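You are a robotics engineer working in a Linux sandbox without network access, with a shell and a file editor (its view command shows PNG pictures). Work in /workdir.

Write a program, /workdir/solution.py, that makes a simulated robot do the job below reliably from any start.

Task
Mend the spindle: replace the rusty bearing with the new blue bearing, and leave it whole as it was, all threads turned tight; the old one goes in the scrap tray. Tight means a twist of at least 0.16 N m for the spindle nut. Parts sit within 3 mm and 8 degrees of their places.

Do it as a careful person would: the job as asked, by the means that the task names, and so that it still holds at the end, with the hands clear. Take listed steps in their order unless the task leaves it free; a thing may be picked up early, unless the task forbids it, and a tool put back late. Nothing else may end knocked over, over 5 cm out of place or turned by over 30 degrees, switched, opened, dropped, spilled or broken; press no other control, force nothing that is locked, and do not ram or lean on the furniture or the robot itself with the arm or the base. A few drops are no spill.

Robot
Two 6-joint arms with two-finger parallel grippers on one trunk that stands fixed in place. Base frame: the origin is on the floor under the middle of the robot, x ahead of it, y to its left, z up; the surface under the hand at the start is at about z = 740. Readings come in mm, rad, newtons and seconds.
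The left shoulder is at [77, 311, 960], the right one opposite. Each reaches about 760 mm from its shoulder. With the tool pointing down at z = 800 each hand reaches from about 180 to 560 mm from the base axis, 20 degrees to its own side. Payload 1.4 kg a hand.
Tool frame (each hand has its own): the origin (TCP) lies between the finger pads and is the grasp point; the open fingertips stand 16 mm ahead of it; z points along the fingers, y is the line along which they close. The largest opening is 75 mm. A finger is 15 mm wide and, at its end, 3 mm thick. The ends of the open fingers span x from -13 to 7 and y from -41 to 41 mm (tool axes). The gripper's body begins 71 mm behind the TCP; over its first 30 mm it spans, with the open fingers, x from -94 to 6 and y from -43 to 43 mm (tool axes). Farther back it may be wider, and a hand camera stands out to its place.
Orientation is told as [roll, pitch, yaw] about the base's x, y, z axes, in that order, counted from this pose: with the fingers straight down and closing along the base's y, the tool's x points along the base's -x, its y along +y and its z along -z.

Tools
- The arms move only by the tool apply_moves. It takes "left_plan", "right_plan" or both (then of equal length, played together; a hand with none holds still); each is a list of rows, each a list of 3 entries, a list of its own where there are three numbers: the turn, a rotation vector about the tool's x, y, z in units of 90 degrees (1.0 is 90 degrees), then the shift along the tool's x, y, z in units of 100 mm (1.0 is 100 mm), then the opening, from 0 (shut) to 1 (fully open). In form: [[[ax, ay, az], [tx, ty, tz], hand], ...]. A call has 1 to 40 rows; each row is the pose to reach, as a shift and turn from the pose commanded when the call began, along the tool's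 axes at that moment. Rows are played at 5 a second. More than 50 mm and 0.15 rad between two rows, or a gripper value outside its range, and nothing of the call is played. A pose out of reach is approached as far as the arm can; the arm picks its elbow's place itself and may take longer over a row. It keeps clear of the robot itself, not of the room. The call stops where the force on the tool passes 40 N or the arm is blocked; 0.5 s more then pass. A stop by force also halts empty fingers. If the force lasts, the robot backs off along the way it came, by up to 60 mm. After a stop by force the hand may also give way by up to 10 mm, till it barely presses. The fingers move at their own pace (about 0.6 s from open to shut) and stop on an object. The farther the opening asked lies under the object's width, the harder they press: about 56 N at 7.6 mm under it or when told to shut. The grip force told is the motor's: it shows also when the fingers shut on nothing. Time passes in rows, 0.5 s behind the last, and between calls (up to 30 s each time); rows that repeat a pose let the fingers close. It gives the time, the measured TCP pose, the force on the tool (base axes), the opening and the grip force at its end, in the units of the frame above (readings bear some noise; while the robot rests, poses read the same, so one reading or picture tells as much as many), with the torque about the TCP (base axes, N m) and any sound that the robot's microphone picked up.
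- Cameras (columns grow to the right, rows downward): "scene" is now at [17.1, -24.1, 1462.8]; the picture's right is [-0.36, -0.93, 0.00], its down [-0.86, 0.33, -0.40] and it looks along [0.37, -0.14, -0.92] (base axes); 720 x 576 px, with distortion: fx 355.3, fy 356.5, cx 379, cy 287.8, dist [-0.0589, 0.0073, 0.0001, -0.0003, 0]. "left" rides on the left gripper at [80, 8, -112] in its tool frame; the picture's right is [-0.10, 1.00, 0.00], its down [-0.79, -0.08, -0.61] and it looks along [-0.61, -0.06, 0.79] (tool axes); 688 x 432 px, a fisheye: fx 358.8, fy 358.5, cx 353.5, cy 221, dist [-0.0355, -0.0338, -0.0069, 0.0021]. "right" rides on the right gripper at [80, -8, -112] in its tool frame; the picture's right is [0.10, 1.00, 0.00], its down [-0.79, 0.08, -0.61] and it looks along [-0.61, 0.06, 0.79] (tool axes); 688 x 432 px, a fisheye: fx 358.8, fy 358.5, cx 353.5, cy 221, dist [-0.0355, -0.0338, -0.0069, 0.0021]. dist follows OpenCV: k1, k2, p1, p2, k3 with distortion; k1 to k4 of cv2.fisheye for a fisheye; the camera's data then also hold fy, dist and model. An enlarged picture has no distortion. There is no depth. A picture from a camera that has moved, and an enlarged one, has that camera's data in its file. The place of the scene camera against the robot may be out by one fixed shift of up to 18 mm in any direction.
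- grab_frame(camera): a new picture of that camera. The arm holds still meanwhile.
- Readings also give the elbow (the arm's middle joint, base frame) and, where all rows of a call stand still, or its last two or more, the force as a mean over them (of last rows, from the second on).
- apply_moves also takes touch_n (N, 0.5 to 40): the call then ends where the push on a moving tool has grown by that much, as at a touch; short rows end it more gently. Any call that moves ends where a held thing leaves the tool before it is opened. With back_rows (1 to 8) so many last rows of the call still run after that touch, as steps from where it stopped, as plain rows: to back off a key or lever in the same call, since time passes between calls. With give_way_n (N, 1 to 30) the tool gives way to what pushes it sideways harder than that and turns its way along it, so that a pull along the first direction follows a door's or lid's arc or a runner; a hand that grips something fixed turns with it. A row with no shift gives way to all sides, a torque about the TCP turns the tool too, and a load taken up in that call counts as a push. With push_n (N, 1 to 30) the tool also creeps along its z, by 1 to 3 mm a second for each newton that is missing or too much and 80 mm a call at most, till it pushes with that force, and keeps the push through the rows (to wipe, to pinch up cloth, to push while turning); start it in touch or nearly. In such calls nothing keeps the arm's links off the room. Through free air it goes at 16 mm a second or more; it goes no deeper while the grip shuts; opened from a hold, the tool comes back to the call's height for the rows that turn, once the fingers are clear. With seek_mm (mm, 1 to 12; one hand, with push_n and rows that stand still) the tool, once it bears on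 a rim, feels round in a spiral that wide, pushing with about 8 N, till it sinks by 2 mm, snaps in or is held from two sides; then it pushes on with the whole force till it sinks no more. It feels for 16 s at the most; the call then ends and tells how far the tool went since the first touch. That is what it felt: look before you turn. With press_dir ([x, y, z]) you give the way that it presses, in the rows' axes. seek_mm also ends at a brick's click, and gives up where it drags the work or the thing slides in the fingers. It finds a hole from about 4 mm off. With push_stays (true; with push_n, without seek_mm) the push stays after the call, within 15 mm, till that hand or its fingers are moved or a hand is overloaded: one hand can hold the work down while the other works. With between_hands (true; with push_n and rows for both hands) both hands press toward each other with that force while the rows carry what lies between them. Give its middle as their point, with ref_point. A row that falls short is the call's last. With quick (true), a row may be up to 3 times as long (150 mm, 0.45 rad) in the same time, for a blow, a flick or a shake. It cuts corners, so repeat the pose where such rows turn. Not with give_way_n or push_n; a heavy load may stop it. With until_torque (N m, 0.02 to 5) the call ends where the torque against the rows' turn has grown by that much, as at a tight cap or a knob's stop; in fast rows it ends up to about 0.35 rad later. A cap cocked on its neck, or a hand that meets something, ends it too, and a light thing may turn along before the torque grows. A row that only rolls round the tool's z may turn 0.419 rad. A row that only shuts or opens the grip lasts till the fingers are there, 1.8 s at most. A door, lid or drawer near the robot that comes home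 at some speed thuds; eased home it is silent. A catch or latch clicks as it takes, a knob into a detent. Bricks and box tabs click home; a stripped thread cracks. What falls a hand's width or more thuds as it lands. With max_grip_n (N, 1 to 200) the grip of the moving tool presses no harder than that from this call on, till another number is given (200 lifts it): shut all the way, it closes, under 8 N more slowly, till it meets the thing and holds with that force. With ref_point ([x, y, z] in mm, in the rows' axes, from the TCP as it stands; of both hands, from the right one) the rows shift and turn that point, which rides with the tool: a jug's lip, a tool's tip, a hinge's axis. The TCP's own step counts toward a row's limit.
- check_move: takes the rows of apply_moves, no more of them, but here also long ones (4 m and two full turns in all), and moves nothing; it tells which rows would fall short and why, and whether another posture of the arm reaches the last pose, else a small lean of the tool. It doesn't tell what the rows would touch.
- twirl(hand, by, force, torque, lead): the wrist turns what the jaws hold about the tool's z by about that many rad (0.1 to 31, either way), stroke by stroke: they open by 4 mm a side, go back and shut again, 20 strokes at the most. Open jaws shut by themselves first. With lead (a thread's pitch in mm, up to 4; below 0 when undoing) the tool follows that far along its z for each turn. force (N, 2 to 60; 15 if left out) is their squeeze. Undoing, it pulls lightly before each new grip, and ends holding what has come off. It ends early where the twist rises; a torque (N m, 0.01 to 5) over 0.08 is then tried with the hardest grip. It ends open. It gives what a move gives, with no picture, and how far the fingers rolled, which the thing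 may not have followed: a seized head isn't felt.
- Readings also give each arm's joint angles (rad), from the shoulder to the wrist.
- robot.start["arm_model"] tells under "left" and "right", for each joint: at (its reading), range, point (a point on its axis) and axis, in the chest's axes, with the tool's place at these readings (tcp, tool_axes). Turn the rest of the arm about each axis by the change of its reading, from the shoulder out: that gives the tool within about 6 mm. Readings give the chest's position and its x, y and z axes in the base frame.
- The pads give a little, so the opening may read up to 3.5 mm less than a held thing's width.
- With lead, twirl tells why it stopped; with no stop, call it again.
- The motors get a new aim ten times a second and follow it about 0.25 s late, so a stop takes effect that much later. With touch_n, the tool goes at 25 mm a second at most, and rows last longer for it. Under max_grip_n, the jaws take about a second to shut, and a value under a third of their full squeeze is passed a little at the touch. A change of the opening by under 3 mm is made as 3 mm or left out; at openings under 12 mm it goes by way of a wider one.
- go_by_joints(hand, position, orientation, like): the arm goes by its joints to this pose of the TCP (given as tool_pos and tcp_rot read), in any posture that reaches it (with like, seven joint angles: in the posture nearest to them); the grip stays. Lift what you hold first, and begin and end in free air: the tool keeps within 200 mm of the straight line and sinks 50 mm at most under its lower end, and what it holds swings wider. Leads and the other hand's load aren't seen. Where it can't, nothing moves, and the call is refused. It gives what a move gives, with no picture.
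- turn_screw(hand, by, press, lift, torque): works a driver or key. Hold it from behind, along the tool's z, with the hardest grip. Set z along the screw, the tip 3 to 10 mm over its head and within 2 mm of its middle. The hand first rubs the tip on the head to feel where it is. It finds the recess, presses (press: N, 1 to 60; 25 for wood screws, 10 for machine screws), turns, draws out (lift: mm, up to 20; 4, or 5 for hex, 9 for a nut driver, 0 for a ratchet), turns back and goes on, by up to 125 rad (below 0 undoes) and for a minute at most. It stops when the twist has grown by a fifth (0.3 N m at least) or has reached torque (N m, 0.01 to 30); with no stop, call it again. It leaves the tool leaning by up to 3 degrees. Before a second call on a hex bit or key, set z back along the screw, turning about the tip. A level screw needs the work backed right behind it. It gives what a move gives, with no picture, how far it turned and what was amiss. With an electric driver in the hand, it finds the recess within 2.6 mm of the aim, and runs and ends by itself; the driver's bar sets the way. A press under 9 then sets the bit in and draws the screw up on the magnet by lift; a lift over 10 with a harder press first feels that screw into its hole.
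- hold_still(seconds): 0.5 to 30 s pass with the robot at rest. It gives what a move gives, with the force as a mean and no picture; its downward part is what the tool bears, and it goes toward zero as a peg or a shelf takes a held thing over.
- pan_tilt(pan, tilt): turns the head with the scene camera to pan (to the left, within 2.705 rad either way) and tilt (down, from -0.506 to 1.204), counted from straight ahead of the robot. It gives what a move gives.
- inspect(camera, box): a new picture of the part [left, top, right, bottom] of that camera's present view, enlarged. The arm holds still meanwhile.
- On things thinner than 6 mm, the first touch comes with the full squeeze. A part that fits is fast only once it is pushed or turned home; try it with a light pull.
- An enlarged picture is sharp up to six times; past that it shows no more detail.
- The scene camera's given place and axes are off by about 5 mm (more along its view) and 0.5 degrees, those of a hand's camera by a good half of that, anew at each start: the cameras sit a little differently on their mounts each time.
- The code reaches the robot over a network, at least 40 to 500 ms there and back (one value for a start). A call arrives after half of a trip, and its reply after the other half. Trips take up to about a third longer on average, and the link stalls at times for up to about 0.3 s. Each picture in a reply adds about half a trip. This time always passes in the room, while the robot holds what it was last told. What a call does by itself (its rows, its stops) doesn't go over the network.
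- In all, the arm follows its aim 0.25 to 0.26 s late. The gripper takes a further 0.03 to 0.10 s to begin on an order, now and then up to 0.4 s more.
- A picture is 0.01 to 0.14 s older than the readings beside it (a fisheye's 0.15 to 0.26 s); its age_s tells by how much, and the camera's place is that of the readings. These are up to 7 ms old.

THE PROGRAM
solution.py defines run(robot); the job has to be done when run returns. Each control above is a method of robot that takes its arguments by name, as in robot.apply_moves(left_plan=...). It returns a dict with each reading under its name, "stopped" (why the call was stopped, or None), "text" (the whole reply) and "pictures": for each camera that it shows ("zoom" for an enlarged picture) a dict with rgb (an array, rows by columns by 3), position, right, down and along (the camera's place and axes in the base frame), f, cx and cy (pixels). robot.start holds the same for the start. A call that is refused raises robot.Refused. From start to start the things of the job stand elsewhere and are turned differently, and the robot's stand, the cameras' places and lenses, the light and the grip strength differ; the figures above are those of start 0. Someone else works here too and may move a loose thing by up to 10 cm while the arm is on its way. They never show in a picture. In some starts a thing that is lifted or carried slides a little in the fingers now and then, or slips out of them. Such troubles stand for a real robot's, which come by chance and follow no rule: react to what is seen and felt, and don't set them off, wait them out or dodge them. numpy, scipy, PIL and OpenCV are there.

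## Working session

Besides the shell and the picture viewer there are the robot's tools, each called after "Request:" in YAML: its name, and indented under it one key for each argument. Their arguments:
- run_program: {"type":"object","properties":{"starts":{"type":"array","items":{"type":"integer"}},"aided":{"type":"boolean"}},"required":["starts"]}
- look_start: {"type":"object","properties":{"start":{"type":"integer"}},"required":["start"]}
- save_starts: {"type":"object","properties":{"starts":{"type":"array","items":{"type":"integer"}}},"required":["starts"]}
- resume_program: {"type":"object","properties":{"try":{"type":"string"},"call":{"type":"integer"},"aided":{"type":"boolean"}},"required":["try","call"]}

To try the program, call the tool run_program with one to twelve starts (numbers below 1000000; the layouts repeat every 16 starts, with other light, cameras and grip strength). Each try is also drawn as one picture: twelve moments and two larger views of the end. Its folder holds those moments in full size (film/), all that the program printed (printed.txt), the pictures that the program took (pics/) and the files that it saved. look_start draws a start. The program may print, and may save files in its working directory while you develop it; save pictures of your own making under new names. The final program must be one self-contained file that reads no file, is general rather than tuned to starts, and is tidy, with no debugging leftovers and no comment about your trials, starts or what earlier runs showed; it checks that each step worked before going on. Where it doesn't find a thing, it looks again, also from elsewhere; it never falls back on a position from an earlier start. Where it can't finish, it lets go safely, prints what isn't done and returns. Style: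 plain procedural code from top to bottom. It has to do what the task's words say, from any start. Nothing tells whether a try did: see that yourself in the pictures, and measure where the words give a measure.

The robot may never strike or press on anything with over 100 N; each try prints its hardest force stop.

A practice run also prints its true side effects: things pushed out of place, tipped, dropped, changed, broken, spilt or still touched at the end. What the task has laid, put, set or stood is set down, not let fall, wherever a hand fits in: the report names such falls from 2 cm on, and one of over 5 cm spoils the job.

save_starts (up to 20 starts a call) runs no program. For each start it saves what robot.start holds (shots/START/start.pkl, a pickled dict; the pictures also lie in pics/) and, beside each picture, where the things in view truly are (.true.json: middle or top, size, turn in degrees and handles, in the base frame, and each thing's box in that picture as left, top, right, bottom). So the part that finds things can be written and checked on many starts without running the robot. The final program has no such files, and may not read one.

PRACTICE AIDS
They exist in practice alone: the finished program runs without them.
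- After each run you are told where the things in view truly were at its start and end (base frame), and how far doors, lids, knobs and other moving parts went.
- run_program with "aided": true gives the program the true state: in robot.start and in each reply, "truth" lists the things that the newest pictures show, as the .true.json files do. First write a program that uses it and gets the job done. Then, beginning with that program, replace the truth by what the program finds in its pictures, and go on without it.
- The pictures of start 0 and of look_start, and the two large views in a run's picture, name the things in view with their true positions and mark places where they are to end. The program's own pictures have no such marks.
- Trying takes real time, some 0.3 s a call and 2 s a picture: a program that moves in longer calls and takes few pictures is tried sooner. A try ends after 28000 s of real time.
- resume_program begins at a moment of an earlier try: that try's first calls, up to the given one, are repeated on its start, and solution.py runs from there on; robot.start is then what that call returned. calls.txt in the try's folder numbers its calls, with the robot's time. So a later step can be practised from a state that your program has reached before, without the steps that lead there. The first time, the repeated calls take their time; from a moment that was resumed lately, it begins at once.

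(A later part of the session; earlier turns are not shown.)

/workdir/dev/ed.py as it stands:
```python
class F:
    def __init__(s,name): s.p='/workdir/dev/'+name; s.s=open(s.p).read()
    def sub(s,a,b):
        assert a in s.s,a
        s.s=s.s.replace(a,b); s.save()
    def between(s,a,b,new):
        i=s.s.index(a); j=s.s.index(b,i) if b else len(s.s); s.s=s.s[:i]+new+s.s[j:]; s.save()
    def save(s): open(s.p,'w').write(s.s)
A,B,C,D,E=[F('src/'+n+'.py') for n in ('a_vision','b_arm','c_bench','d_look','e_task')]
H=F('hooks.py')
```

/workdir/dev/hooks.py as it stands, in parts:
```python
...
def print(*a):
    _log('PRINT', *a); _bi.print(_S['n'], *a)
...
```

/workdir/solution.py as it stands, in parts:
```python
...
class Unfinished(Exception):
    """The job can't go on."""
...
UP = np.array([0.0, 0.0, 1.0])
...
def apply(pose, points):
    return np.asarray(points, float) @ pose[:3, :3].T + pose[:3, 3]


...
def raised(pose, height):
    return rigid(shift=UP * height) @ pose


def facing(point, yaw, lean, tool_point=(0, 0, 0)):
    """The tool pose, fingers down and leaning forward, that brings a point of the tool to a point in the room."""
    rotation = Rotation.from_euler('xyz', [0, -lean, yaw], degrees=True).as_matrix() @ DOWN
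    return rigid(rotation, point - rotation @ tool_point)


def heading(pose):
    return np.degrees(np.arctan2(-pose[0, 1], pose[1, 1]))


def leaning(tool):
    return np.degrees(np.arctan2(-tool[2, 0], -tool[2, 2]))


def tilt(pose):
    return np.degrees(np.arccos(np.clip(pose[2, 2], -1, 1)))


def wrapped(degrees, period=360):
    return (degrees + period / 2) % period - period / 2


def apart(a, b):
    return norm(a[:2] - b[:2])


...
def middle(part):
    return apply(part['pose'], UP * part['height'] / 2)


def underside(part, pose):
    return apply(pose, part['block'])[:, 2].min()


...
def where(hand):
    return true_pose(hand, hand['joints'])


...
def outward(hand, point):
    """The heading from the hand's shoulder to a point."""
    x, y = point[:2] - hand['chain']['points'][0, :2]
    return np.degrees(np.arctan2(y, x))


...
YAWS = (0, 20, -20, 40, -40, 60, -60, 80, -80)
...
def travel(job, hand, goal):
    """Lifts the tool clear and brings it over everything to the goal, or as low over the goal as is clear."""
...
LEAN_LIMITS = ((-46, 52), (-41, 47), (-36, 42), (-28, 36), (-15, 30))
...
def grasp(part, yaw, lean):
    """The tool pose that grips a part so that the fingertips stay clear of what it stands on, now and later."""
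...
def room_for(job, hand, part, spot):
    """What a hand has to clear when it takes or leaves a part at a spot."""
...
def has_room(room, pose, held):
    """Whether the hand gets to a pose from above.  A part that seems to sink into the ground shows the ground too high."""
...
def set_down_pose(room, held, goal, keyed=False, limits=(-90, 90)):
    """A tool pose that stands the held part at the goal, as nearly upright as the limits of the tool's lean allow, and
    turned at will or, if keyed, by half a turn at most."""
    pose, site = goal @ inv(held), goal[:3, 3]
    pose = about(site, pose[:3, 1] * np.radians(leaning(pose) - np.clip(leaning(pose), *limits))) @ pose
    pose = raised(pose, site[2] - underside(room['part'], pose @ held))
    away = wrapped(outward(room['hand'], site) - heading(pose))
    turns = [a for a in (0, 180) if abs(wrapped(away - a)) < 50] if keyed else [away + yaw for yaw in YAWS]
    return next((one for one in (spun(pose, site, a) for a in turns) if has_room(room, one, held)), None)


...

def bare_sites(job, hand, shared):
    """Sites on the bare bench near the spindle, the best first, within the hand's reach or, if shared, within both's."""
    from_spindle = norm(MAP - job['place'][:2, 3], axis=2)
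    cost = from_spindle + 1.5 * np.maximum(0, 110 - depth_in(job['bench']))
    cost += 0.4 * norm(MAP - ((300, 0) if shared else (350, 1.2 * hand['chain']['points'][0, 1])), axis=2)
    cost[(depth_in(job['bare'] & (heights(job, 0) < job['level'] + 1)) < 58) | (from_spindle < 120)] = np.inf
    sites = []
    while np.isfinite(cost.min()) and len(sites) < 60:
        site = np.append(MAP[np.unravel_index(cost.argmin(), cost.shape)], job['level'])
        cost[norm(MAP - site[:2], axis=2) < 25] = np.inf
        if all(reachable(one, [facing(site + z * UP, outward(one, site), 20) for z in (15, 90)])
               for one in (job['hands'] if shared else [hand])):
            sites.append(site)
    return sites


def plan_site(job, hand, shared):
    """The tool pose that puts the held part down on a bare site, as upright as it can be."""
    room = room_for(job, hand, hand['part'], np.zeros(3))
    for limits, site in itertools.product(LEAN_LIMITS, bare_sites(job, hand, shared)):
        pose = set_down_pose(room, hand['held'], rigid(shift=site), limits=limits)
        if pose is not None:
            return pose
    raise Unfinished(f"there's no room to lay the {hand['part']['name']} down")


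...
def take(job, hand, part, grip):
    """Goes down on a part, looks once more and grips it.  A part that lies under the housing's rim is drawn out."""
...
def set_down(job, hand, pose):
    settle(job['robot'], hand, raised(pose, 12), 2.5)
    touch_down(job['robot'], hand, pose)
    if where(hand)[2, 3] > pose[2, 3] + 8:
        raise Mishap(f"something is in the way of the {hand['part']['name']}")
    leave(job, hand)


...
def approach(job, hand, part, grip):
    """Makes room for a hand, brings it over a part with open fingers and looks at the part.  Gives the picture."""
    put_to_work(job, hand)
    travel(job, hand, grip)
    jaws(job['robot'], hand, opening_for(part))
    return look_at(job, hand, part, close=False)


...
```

```bash
cd /workdir/dev; python3 - <<'EOF'
from ed import *
E.sub('''def bare_sites(job, hand, shared):''','''def bare_sites(job, hand, shared, spacing):''')
E.sub("< 58) | (from_spindle < 120)] = np.inf","< spacing) | (from_spindle < 2.1 * spacing)] = np.inf")
E.sub('''    """The tool pose that puts the held part down on a bare site, as upright as it can be."""
    room = room_for(job, hand, hand['part'], np.zeros(3))
    for limits, site in itertools.product(LEAN_LIMITS, bare_sites(job, hand, shared)):
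''','''    """The tool pose that puts the held part down on a bare site, as upright as it can be.  Where it may stay on its
    side, it gets more room."""
    room = room_for(job, hand, hand['part'], np.zeros(3))
    sites = bare_sites(job, hand, shared, 105) if abs(leaning(inv(hand['held']))) > 70 else []
    for limits, site in itertools.product(LEAN_LIMITS, sites or bare_sites(job, hand, shared, 58)):
''')
E.sub('''    turns = [a for a in (0, 180) if abs(wrapped(away - a)) < 50] if keyed else [away + yaw for yaw in YAWS]
''','''    turns = away + np.array((90, -90) if tilt(pose @ held) > 30 else YAWS)
    if keyed:
        turns = [a for a in (0, 180) if abs(wrapped(away - a)) < 50]
''')
E.sub('''    """A tool pose that stands the held part at the goal, as nearly upright as the limits of the tool's lean allow, and
    turned at will or, if keyed, by half a turn at most."""''','''    """A tool pose that stands the held part at the goal, as nearly upright as the limits of the tool's lean allow.  A
    part that stays askew is laid crosswise, where the wrist can lean both ways; a keyed one turns by half turns only."""''')
EOF
cat > hooks_drop.py <<'EOF'

# ======== lying tests
_SP={0:(380,50),1:(430,200),2:(530,200),3:(480,250),4:(530,100),5:(380,100),6:(430,150),7:(480,200),8:(430,150),9:(530,150),10:(430,150),11:(530,250),12:(480,200),13:(430,50),14:(480,200),15:(430,100)}
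_TR={0:(432,-107),1:(510,-100),2:(514,55),3:(516,45),4:(385,-54),5:(460,-200),6:(422,-117),7:(369,81),8:(477,-2),9:(452,-153),10:(406,-132),11:(449,113),12:(361,125),13:(494,-81),14:(560,-100),15:(510,-200)}
_CASES = {0: ('housing', 1), 5: ('pulley', 2), 6: ('housing', 2), 13: ('pulley', 1), 1: ('new bearing', 1)}
def _case(job):
    return _CASES.get(min(_SP, key=lambda k: apart(job['place'][:3, 3], np.array(_SP[k])) + apart(job['tray'][:3, 3], np.array(_TR[k]))))
def _topple(job, part, times):
    hand = job['hands'][0]; robot = job['robot']
    for k in range(times):
        yaws = [outward(hand, middle(part)) + y for y in YAWS] if k == 0 else [yaw]
        room = room_for(job, hand, part, middle(part))
        grip = next(g for g in (grasp(part, y, l) for l in (45, 40, 35) for y in yaws) if has_room(room, g, inv(g) @ part['pose']))
        approach(job, hand, part, grip); take(job, hand, part, grasp(part, heading(grip), leaning(grip))); travel(job, hand, where(hand))
        room = room_for(job, hand, part, np.zeros(3))
        def opts():
            for site in bare_sites(job, hand, False, 105):
                p = facing(site, outward(hand, site) + 85, -44, apply(hand['held'], UP * part['height'] / 2))
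                p = raised(p, job['level'] - underside(part, p @ hand['held']))
                if has_room(room, p, hand['held']): yield p
        pose = next(opts()); yaw = heading(pose); travel(job, hand, pose); set_down(job, hand, pose)
    part['lost'] = True
_persist0 = persist
def persist(job, part, step, *a):
    if 'case' not in _S: _S['case'] = _case(job); print(_S['case'])
    if _S['case'] and _S['case'][0] == 'new bearing': part, step, a = job['parts'][-1], bring, ('aside',)
    _persist0(job, part, step, *a)
    if _S['case'] and _S['case'][0] == part['name']:
        _topple(job, part, _S['case'][1]); print('toppled'); _persist0(job, part, bring, 'aside'); _persist0(job, part, bring, 'spindle') if part['name'] != 'new bearing' else 0
        raise Unfinished('test over')
EOF
cat src/[a-z]_*.py hooks.py hooks_drop.py > ../solution.py; (timeout 560 python3 t_lie.py 1 4 > /tmp/p1.txt 2>&1 & timeout 560 python3 t_lie.py 6 13 > /tmp/p2.txt 2>&1; wait); cat /tmp/p1.txt /tmp/p2.txt | grep -v "=[0-9] OK\|=[12][0-9] OK" | cut -c1-150
```

```text
1 spacer 90 no hand gets at the spacer FAIL 0
4 nut 0 no hand gets at the nut FAIL 0
4 spacer 90 no hand gets at the spacer FAIL 1
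6 spacer 90 no hand gets at the spacer FAIL 1
6 housing 90 no hand gets at the housing FAIL 0
13 pulley 90 l42/5p11>90/52=43 OK 0
```

```bash
cd /workdir; ls; ls dev dev/src; wc -l solution.py dev/src/*; cat dev/build.sh; cat dev/hooks_drop.py 2>/dev/null || cat dev/src/hooks_drop.py
```

```text
__pycache__
dev
pics
runs
shots
solution.py
start0
dev:
base0.py
build.sh
bundle.py
cam.py
dbg.py
ed.py
geo.py
hooks.py
hooks_drop.py
kin.py
kin2.py
lib1.py
lib2.py
mk.sh
replay.py
src
surveys.py
t_ik.py
t_lie.py
t_plan.py
t_reach.py
t_survey.py
vis.py

dev/src:
a_vision.py
b_arm.py
c_bench.py
d_look.py
e_task.py
  1714 solution.py
   435 dev/src/a_vision.py
   187 dev/src/b_arm.py
   160 dev/src/c_bench.py
   276 dev/src/d_look.py
   529 dev/src/e_task.py
  3301 total
#!/bin/bash
# build.sh [final]
cd /workdir/dev
if [ "$1" = final ]; then cat src/[a-z]_*.py > ../solution.py; else cat src/[a-z]_*.py hooks.py > ../solution.py; fi
python3 -m pyflakes ../solution.py 2>/dev/null; python3 -m py_compile ../solution.py && wc -l ../solution.py

# ======== lying tests
_SP={0:(380,50),1:(430,200),2:(530,200),3:(480,250),4:(530,100),5:(380,100),6:(430,150),7:(480,200),8:(430,150),9:(530,150),10:(430,150),11:(530,250),12:(480,200),13:(430,50),14:(480,200),15:(430,100)}
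_TR={0:(432,-107),1:(510,-100),2:(514,55),3:(516,45),4:(385,-54),5:(460,-200),6:(422,-117),7:(369,81),8:(477,-2),9:(452,-153),10:(406,-132),11:(449,113),12:(361,125),13:(494,-81),14:(560,-100),15:(510,-200)}
_CASES = {0: ('housing', 1), 5: ('pulley', 2), 6: ('housing', 2), 13: ('pulley', 1), 1: ('new bearing', 1)}
def _case(job):
    return _CASES.get(min(_SP, key=lambda k: apart(job['place'][:3, 3], np.array(_SP[k])) + apart(job['tray'][:3, 3], np.array(_TR[k]))))
def _topple(job, part, times):
    hand = job['hands'][0]; robot = job['robot']
    for k in range(times):
        yaws = [outward(hand, middle(part)) + y for y in YAWS] if k == 0 else [yaw]
        room = room_for(job, hand, part, middle(part))
        grip = next(g for g in (grasp(part, y, l) for l in (45, 40, 35) for y in yaws) if has_room(room, g, inv(g) @ part['pose']))
        approach(job, hand, part, grip); take(job, hand, part, grasp(part, heading(grip), leaning(grip))); travel(job, hand, where(hand))
        room = room_for(job, hand, part, np.zeros(3))
        def opts():
            for site in bare_sites(job, hand, False, 105):
                p = facing(site, outward(hand, site) + 85, -44, apply(hand['held'], UP * part['height'] / 2))
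                p = raised(p, job['level'] - underside(part, p @ hand['held']))
                if has_room(room, p, hand['held']): yield p
        pose = next(opts()); yaw = heading(pose); travel(job, hand, pose); set_down(job, hand, pose)
    part['lost'] = True
_persist0 = persist
def persist(job, part, step, *a):
    if 'case' not in _S: _S['case'] = _case(job); print(_S['case'])
    if _S['case'] and _S['case'][0] == 'new bearing': part, step, a = job['parts'][-1], bring, ('aside',)
    _persist0(job, part, step, *a)
    if _S['case'] and _S['case'][0] == part['name']:
        _topple(job, part, _S['case'][1]); print('toppled'); _persist0(job, part, bring, 'aside'); _persist0(job, part, bring, 'spindle') if part['name'] != 'new bearing' else 0
        raise Unfinished('test over')
```

```bash
cd /workdir; cat dev/src/a_vision.py
```

```text
"""Mends the spindle: takes it apart, lays the rusty bearing in the scrap tray and builds it up with the new one.

The head camera maps the bench.  The hand cameras fit models of the parts to the edges in their pictures; the fixed
spindle serves as the landmark by which the arms' soft joints are corrected.
Lengths are in mm.  Poses are 4 x 4 matrices; a thing's pose has its origin in the middle of its foot, with z up.
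"""
import itertools

import cv2
import numpy as np
from numpy.linalg import inv, norm
from scipy.spatial import ConvexHull
from scipy.spatial.transform import Rotation


class Mishap(Exception):
    """A step went wrong in a way that another try may mend."""


class Unfinished(Exception):
    """The job can't go on."""


# ---------------------------------------------------------------- poses

UP = np.array([0.0, 0.0, 1.0])
DOWN = np.diag([-1.0, 1.0, -1.0])


def rigid(rotation=np.eye(3), shift=(0, 0, 0)):
    pose = np.eye(4)
    pose[:3, :3], pose[:3, 3] = rotation, shift
    return pose


def apply(pose, points):
    return np.asarray(points, float) @ pose[:3, :3].T + pose[:3, 3]


def turn(vector):
    return Rotation.from_rotvec(vector).as_matrix()


def about(pivot, vector, shift=(0, 0, 0)):
    """The motion that turns about a pivot and then shifts."""
    rotation = turn(vector)
    return rigid(rotation, pivot - rotation @ pivot + shift)


def spun(pose, pivot, degrees, rise=0.0):
    return about(pivot, UP * np.radians(degrees), UP * rise) @ pose


def raised(pose, height):
    return rigid(shift=UP * height) @ pose


def facing(point, yaw, lean, tool_point=(0, 0, 0)):
    """The tool pose, fingers down and leaning forward, that brings a point of the tool to a point in the room."""
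    rotation = Rotation.from_euler('xyz', [0, -lean, yaw], degrees=True).as_matrix() @ DOWN
    return rigid(rotation, point - rotation @ tool_point)


def heading(pose):
    return np.degrees(np.arctan2(-pose[0, 1], pose[1, 1]))


def leaning(tool):
    return np.degrees(np.arctan2(-tool[2, 0], -tool[2, 2]))


def tilt(pose):
    return np.degrees(np.arccos(np.clip(pose[2, 2], -1, 1)))


def wrapped(degrees, period=360):
    return (degrees + period / 2) % period - period / 2


def apart(a, b):
    return norm(a[:2] - b[:2])


def difference(goal, pose):
    return np.append(Rotation.from_matrix(goal[:3, :3] @ pose[:3, :3].T).as_rotvec(), goal[:3, 3] - pose[:3, 3])


def line(start, goal, pace):
    gap = difference(goal, start)
    count = int(np.ceil(max(1, norm(gap[3:]) / pace, norm(gap[:3]) / 0.135)))
    return [about(start[:3, 3], gap[:3] * k / count, gap[3:] * k / count) @ start for k in range(1, count + 1)]


def arc(start, pivot, degrees, rise=0.0):
    count = int(np.ceil(max(1, abs(degrees) / 6.5)))
    return [spun(start, pivot, degrees * k / count, rise * k / count) for k in range(1, count + 1)]


# ---------------------------------------------------------------- models of the things

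def shape(faces=(), rings=(), lines=(), hulls=()):
    """Turned faces (x, y, r0, z0, r1, z1), ring edges (x, y, r, z), straight edges, and the planes of convex blocks."""
    return {'faces': list(faces), 'rings': list(rings), 'lines': list(lines), 'hulls': list(hulls)}


def joined(*shapes):
    return {key: [item for one in shapes for item in one[key]] for key in shapes[0]}


def lathe(profile, rings, z=0.0, x=0.0, y=0.0):
    faces = [(x, y, a[0], a[1] + z, b[0], b[1] + z) for a, b in zip(profile, profile[1:])]
    return shape(faces, [(x, y, r, height + z) for r, height in rings])


def loop(points):
    return [(points[k - 1], points[k]) for k in range(len(points))]


def two_flats(radius, half_width, z):
    angle = np.linspace(-1, 1, 5) * np.arcsin(half_width / radius)
    angle = np.append(angle, angle + np.pi)
    return np.column_stack([radius * np.cos(angle), radius * np.sin(angle), z + 0 * angle])


def box(xs, ys, zs):
    return np.array([(x, y, z) for x in xs for y in ys for z in zs], float)


def cylinder(radius, height):
    return np.array([(r * np.cos(a), r * np.sin(a), z)
                     for r in (radius, radius / 2) for a in np.arange(16) * np.pi / 8 for z in (0, height)])


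def slab(x, y, low, top, rounding):
    """A flat box, without the edges at its rounded corners."""
    lines = []
    for a, b in loop(np.array([(-x, -y), (x, -y), (x, y), (-x, y)])):
        inset = rounding * (b - a) / norm(b - a)
        lines += [((*(a + inset), z), (*(b - inset), z)) for z in (low, top)]
    inside = box((0.05 - x, x - 0.05), (0.05 - y, y - 0.05), (low + 0.05, top - 0.05))
    return shape(lines=lines, hulls=[ConvexHull(inside).equations])


def stand_shape():
    """The plate with its bolts and the bare shaft."""
    plate = slab(41.45, 59.8, 0.4, 11.2, 2.5)
    bolts = [lathe([(5.05, 12), (5.05, 15.6), (0, 15.6)], [(5.05, 12), (4.85, 15.6)], 0, x, y)
             for x in (-30, 30) for y in (-48, 48)]
    steps = [(22.95, 12), (22.95, 23.5), (18.93, 23.5), (18.93, 32.4), (13, 32.4), (13, 41.7), (9.9, 41.7),
             (9.9, 88.35), (8.9, 89.4), (0, 89.4)]
    column = lathe(steps, [steps[k] for k in (0, 1, 2, 3, 5, 7, 8)])
    low, top = two_flats(8.35, 6.3, 89.4), two_flats(8.35, 6.3, 110.9)
    key = shape(lines=loop(top) + [(low[k], top[k]) for k in (0, 4, 5, 9)],
                hulls=[ConvexHull(np.vstack([low, top]) * (0.99, 0.99, 0.9995)).equations])
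    thread = lathe([(5.9, 110.9), (5.9, 122.5), (4.95, SHAFT_TOP), (0, SHAFT_TOP)], [(4.95, SHAFT_TOP)])
    return joined(plate, *bolts, column, key, thread)


def bearing_shape(z=0.0):
    return lathe([(11, 12), (11, 0), (21, 0), (21, 11.2), (20.6, 12), (11, 12)],
                 [(21, 0.8), (21, 11.2), (17.7, 12), (12.85, 12), (11, 12), (11, 0), (17.7, 0), (12.85, 0)], z)


def spacer_shape(z=0.0):
    return lathe([(11, 24), (11, 0), (14, 0), (14, 23.6), (13.6, 24), (11, 24)],
                 [(14, 0.4), (14, 23.6), (11, 24), (11, 0)], z)


def housing_shape(z=0.0):
    return lathe([(21.3, 50), (21.3, 0.35), (26.95, 0.35), (26.95, 54.1), (26.2, 55.1), (17.6, 55.1), (17.6, 50), (21.3, 50)],
                 [(26.85, 0.35), (26.95, 54.1), (26.2, 55.1), (17.6, 55.1), (21.3, 0.35)], z)


def pulley_shape(z=0.0):
    wheel = lathe([(0, 0), (13, 0), (13, 6.9), (25, 6.9), (25, 8.9), (19, 12), (19, 18), (25, 21), (25, 23), (0, 23)],
                  [(13, 0), (25, 6.9), (25, 8.9), (25, 21), (25, 23)], z)
    return joined(wheel, shape(lines=loop(two_flats(8.9, 6.8, z)) + loop(two_flats(8.9, 6.8, z + 23))))


def nut_shape(z=0.0):
    return lathe([(6.3, 13), (6.3, 0.2), (15.9, 0.2), (15.9, 12.8), (15, 13), (6.3, 13)],
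                 [(15.9, 0.2), (15.9, 12.8), (6.3, 13), (6.3, 0.2)], z)


def finger_edges(width):
    ends = [((-10.2, -0.2, 8), (-43.4, 1.8, -29)), ((5, 0.3, 16), (-2, 0.3, 16)), ((6, 0.3, 16), (6, 2, 16)),
            ((7, 3.2, 12), (7, 7.6, -12.4)), ((7, 7.6, -12.4), (7.3, 21.9, -47))]
    return shape(lines=[(np.array(edge) + (0, width / 2, 0)) * (1, side, 1) for edge in ends for side in (-1, 1)])


def gripper_blocks(width):
    """The corners of convex blocks that enclose the fingers, the gripper's body and its camera."""
    tip, knee, root = box((-6, 7), (0, 3.5), [16.5]), box((-30, 8), (0, 8.5), [-12]), box((-80, 9), (1, 32), [-72])
    fingers = [(np.vstack(ends) + (0, width / 2, 0)) * (1, side, 1) for ends in ((tip, knee), (knee, root)) for side in (-1, 1)]
    return fingers + [box((-94, 9), (-70, 70), (-68, -100)), box((9, 110), (-30, 30), (-92, -135))]


def gripper_shape(width):
    return shape(hulls=[ConvexHull(corners).equations for corners in gripper_blocks(width)[:-1]])


def gripper_points(width):
    """Points spread through the gripper's blocks, for checks of clearance."""
    points = []
    for corners in gripper_blocks(width):
        cube = corners[np.lexsort(corners.T)].reshape(2, 2, 2, 3)
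        for axis in range(3):
            ends = np.take(cube, 0, axis), np.take(cube, 1, axis)
            cube = np.linspace(*ends, int(norm(ends[1] - ends[0], axis=-1).max() / 11) + 2, axis=axis)
        points.append(cube.reshape(-1, 3))
    return np.vstack(points)


SHAFT_TOP = 124.3
PITCH = 1.75
STAND = stand_shape()
STAND_BLOCKS = [box((-42, 42), (-60, 60), (0, 11.2)), cylinder(23, 33), cylinder(10, 111), cylinder(6, SHAFT_TOP)]
TRAY = slab(75, 55, 0.5, 25.5, 9)
TRAY_FLOOR = 4.0
TRAY_BLOCKS = ([box((-75, 75), (-55, 55), (0, TRAY_FLOOR))]
               + [box((71 * side, 75 * side), (-55, 55), (0, 26)) for side in (-1, 1)]
               + [box((-75, 75), (51 * side, 55 * side), (0, 26)) for side in (-1, 1)])


def new_part(name, make, radius, height, seat, tips):
    """A part whose foot sits at the height of seat, and which the fingertips hold at the height of tips over its foot.
    The open fingers leave it a play on either side."""
    return {'name': name, 'make': make, 'body': make(), 'radius': radius, 'height': height, 'seat': seat, 'tips': tips,
            'block': cylinder(radius, height), 'reversible': name not in ('housing', 'pulley'), 'play': 11,
            'pose': None, 'seated': False, 'lost': False, 'laid aside': False, 'rusty': False}


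def spindle_parts():
    """The parts from the bottom up."""
    return [new_part('lower bearing', bearing_shape, 21, 12, 42, 2), new_part('spacer', spacer_shape, 14, 24, 54, 5),
            new_part('upper bearing', bearing_shape, 21, 12, 78, 2), new_part('housing', housing_shape, 27, 55, 40, 27),
            new_part('pulley', pulley_shape, 25, 23, 90, 6.3), new_part('nut', nut_shape, 16, 14, 114, 2)]


def middle(part):
    return apply(part['pose'], UP * part['height'] / 2)


def underside(part, pose):
    return apply(pose, part['block'])[:, 2].min()


# ---------------------------------------------------------------- fitting models to pictures

def camera_pose(picture):
    u, _, v = np.linalg.svd(np.array([picture['right'], picture['down'], picture['along']]).T)
    return rigid(u @ v, picture['position'])


def pixels(picture, points):
    """Where points given in the camera's axes show in its picture."""
    x, y, z = points[..., 0], points[..., 1], points[..., 2]
    k = picture.get('dist')
    if picture.get('model') == 'fisheye':
        radius = np.hypot(x, y) + 1e-9
        angle = np.minimum(np.arctan2(radius, z), 1.35)
        scale = angle * np.polyval([k[3], k[2], k[1], k[0], 1], angle ** 2) / radius
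    else:
        scale = 1 / np.maximum(z, 1.0)
        if k is not None:
            scale = scale * np.polyval([k[1], k[0], 1], (x * x + y * y) * scale ** 2)
    return np.stack([picture['f'] * x * scale + picture['cx'],
                     picture.get('fy', picture['f']) * y * scale + picture['cy']], -1)


def colours(picture, camera, points):
    """The picture's colours at a grid of points in the room; NaN where they lie outside it."""
    uv = pixels(picture, apply(inv(camera), points)).astype(np.float32)
    image = cv2.GaussianBlur(picture['rgb'].astype(np.float32), (0, 0), 0.7) + 4
    return cv2.remap(image, uv[..., 0], uv[..., 1], cv2.INTER_LINEAR, borderValue=[np.nan] * 3)


def hidden(points, eye, body):
    """Which points the body hides from the eye, all in the body's axes."""
    ray = eye - points
    near = 0.6 / norm(ray, axis=1)[:, None]
    hit = np.zeros(len(points), bool)
    with np.errstate(divide='ignore', invalid='ignore'):
        if body['faces']:
            x, y, r0, z0, r1, z1 = np.array(body['faces'], float).T
            px, py, pz = points[:, :1] - x, points[:, 1:2] - y, points[:, 2:] - z0
            dx, dy, dz = ray[:, :1], ray[:, 1:2], ray[:, 2:]
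            flat = z0 == z1
            t = -pz / dz
            r = np.hypot(px + t * dx, py + t * dy)
            hit |= (flat & (t > near) & (t < 1) & ((r - r0) * (r - r1) < 0)).any(1)
            slope = np.where(flat, 0, (r1 - r0) / (z1 - z0))
            r, dr = r0 + slope * pz, slope * dz
            a, b, c = dx * dx + dy * dy - dr * dr, px * dx + py * dy - r * dr, px * px + py * py - r * r
            root = np.sqrt(b * b - a * c - 1e-3 * np.abs(a))
            for t in ((-b - root) / a, (-b + root) / a):
                along = (pz + t * dz) / (z1 - z0)
                hit |= (~flat & (t > near) & (t < 1) & (along > 0) & (along < 1)).any(1)
        for planes in body['hulls']:
            rate = ray @ planes[:, :3].T
            t = -(points @ planes[:, :3].T + planes[:, 3]) / rate
            enter = np.maximum(np.where(rate < 0, t, -np.inf).max(1), near[:, 0])
            hit |= enter < np.minimum(np.where(rate >= 0, t, np.inf).min(1), 1)
    return hit


def in_sight(points, screens):
    """Which points no screen (a body and its pose) hides, all in the camera's axes."""
    seen = np.ones(len(points), bool)
    for body, pose in screens:
        back = inv(pose)
        seen &= ~hidden(apply(back, points), back[:3, 3], body)
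    return seen


def edge_points(body, eye, spacing):
    """Points on the body's edges and outlines, with the edges' directions."""
    points, tangents = [], []
    for x, y, r, z in body['rings']:
        angle = np.linspace(0, 2 * np.pi, max(12, int(2 * np.pi * r / spacing)), endpoint=False)
        cos, sin = np.cos(angle), np.sin(angle)
        points.append(np.stack([x + r * cos, y + r * sin, z + 0 * cos], 1))
        tangents.append(np.stack([-sin, cos, 0 * cos], 1))
    lines = list(body['lines'])
    for x, y, r0, z0, r1, z1 in body['faces']:
        away = np.hypot(eye[0] - x, eye[1] - y)
        if r0 == r1 and z1 - z0 > 3 and away > r0:
            for side in (-1, 1):
                angle = np.arctan2(eye[1] - y, eye[0] - x) + side * np.arccos(r0 / away)
                u, v = x + r0 * np.cos(angle), y + r0 * np.sin(angle)
                lines.append(((u, v, z0), (u, v, z1)))
    for a, b in np.array(lines, float):
        count = max(2, int(norm(b - a) / spacing))
        points.append(a + (np.arange(count)[:, None] + 0.5) / count * (b - a))
        tangents.append(np.tile((b - a) / norm(b - a), (count, 1)))
    return np.vstack(points), np.vstack(tangents)


def visible_edges(picture, body, pose, screens, step):
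    """The body's edge points that show, some pixels apart, in the camera's axes, with their pixels and normals."""
    spacing = step * max(norm(pose[:3, 3]), 80) / picture['f']
    points, tangents = edge_points(body, inv(pose)[:3, 3], spacing)
    points, tangents = apply(pose, points), tangents @ pose[:3, :3].T
    uv = pixels(picture, points)
    height, width = picture['rgb'].shape[:2]
    keep = (uv > 3).all(1) & (uv < (width - 4, height - 4)).all(1) & (points[:, 2] > 10)
    keep[keep] = in_sight(points[keep], [(body, pose), *screens])
    points, tangents, uv = points[keep], tangents[keep], uv[keep]
    along = pixels(picture, points + 0.1 * tangents) - uv
    along /= norm(along, axis=1)[:, None] + 1e-12
    return points, uv, along[:, ::-1] * (1, -1)


def gradients(picture, blur):
    """The colour gradient's tensor (xx, xy, yy) at every pixel."""
    store = picture.setdefault('gradients', {})
    if blur not in store:
        image = cv2.GaussianBlur(picture['rgb'].astype(np.float32), (0, 0), blur)
        level = cv2.GaussianBlur(image.mean(2), (0, 0), 8)[..., None] + 0.3 * image.mean()
        gx, gy = (cv2.Sobel(image, cv2.CV_32F, *order, scale=blur / 8) / level for order in ((1, 0), (0, 1)))
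        store[blur] = np.dstack([(gx * gx).mean(2), (gx * gy).mean(2), (gy * gy).mean(2)])
    return store[blur]


def edge_strength(picture, blur, uv, normals):
    """How sharply the picture changes across, and not along, each edge at the pixels uv (points by trials)."""
    uv = uv.astype(np.float32)
    xx, xy, yy = np.moveaxis(cv2.remap(gradients(picture, blur), uv[..., 0], uv[..., 1], cv2.INTER_LINEAR), -1, 0)
    nx, ny = normals[:, :1], normals[:, 1:]
    across = xx * nx * nx + 2 * xy * nx * ny + yy * ny * ny
    return np.sqrt(np.maximum(across - 3 * (xx + yy - across), 0))


def search(picture, body, pose, screens, reach):
    """The best shifts of the body's outline within so many pixels, as poses."""
    points, uv, normals = visible_edges(picture, body, pose, screens, 14)
    if len(points) < 12:
        return []
    steps = np.arange(-reach, reach + 1, max(2, reach / 40))
    grid = np.stack(np.meshgrid(steps, steps), -1).reshape(-1, 2)
    strength = edge_strength(picture, 2.5, uv[:, None] + grid, normals)
    score = (strength / (strength + 0.03)).mean(0).reshape(len(steps), -1).astype(np.float32)
    peaks = np.flatnonzero(score >= cv2.dilate(score, np.ones((5, 5))))
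    scale = points[:, 2].mean() / picture['f']
    return [rigid(shift=(*shift * scale, 0)) @ pose for shift in grid[peaks[np.argsort(-score.ravel()[peaks])[:3]]]]


def refine(picture, body, pose, prior, pivot, axes, spread, screens):
    """Draws the body's edges onto the picture's.  The pose may leave the prior by a turn about the pivot and a shift,
    both along the given axes, with the given spread.  Gives the pose and the share of edge points that were found."""
    for window in (14, 9, 6, 4, 3, 2, 2):
        points, uv, normals = visible_edges(picture, body, pose, screens, 7)
        if len(points) < 12:
            return pose, 0.0
        offsets = np.arange(-2 * window, 2 * window + 0.1, max(0.5, window / 8))
        trials = uv[:, None] + offsets[:, None] * normals[:, None]
        strength = edge_strength(picture, 2.5 if window > 6 else 1.2, trials, normals)
        before, here, after = strength[:, :-2], strength[:, 1:-1], strength[:, 2:]
        peak = (here > before) & (here >= after)
        between = np.where(peak, 0.5 * (after - before) / np.maximum(2 * here - before - after, 1e-9), 0)
        found = offsets[1:-1] + (offsets[1] - offsets[0]) * between
        worth = peak * here ** 2 / (here ** 2 + 0.025 ** 2)
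        motion = pose @ inv(prior)
        centre = apply(motion, pivot)
        state = np.append(Rotation.from_matrix(motion[:3, :3]).as_rotvec() @ axes, (centre - pivot) @ axes)
        moves = [np.cross(axis, points - centre) for axis in axes.T] + list(axes.T)
        slope = np.stack([((pixels(picture, points + 1e-4 * move) - uv) * normals).sum(1) * 1e4 for move in moves], 1)
        change, rows = np.zeros(6), np.arange(len(points))
        for _ in range(6):
            miss = found - (slope @ change)[:, None]
            match = worth / (1 + (miss / (0.6 * window)) ** 2) ** 2
            best = match.argmax(1)
            weight = match[rows, best] / (1.5 * window) ** 2
            change = np.linalg.solve(slope.T @ (weight[:, None] * slope) + np.diag(spread ** -2.0),
                                     slope.T @ (weight * found[rows, best]) - state / spread ** 2)
        pose = about(centre, axes @ change[:3], axes @ change[3:]) @ pose
    return pose, (worth * np.exp(-(miss / 2.0) ** 2)).max(1).sum() / max(len(points), 60)


def fit(picture, camera, body, guess, spread, screens=(), reach=0, pivot=None):
    """The body's pose near a guess, and how well it shows (0 to 1).  The camera, the guess, the screens, the pivot and
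    the spread of turn and shift are all given in one frame."""
    eye = inv(camera)
    prior, screens = eye @ guess, [(screen, eye @ pose) for screen, pose in screens]
    pivot = apply(eye, guess[:3, 3] if pivot is None else pivot)
    starts = [prior] + (search(picture, body, prior, screens, reach) if reach else [])
    pose, share = best_fit(refine(picture, body, start, prior, pivot, eye[:3, :3], np.array(spread), screens)
                           for start in starts)
    return camera @ pose, share


def best_fit(fits):
    return max(fits, key=lambda result: result[1], default=(None, 0.0))
```

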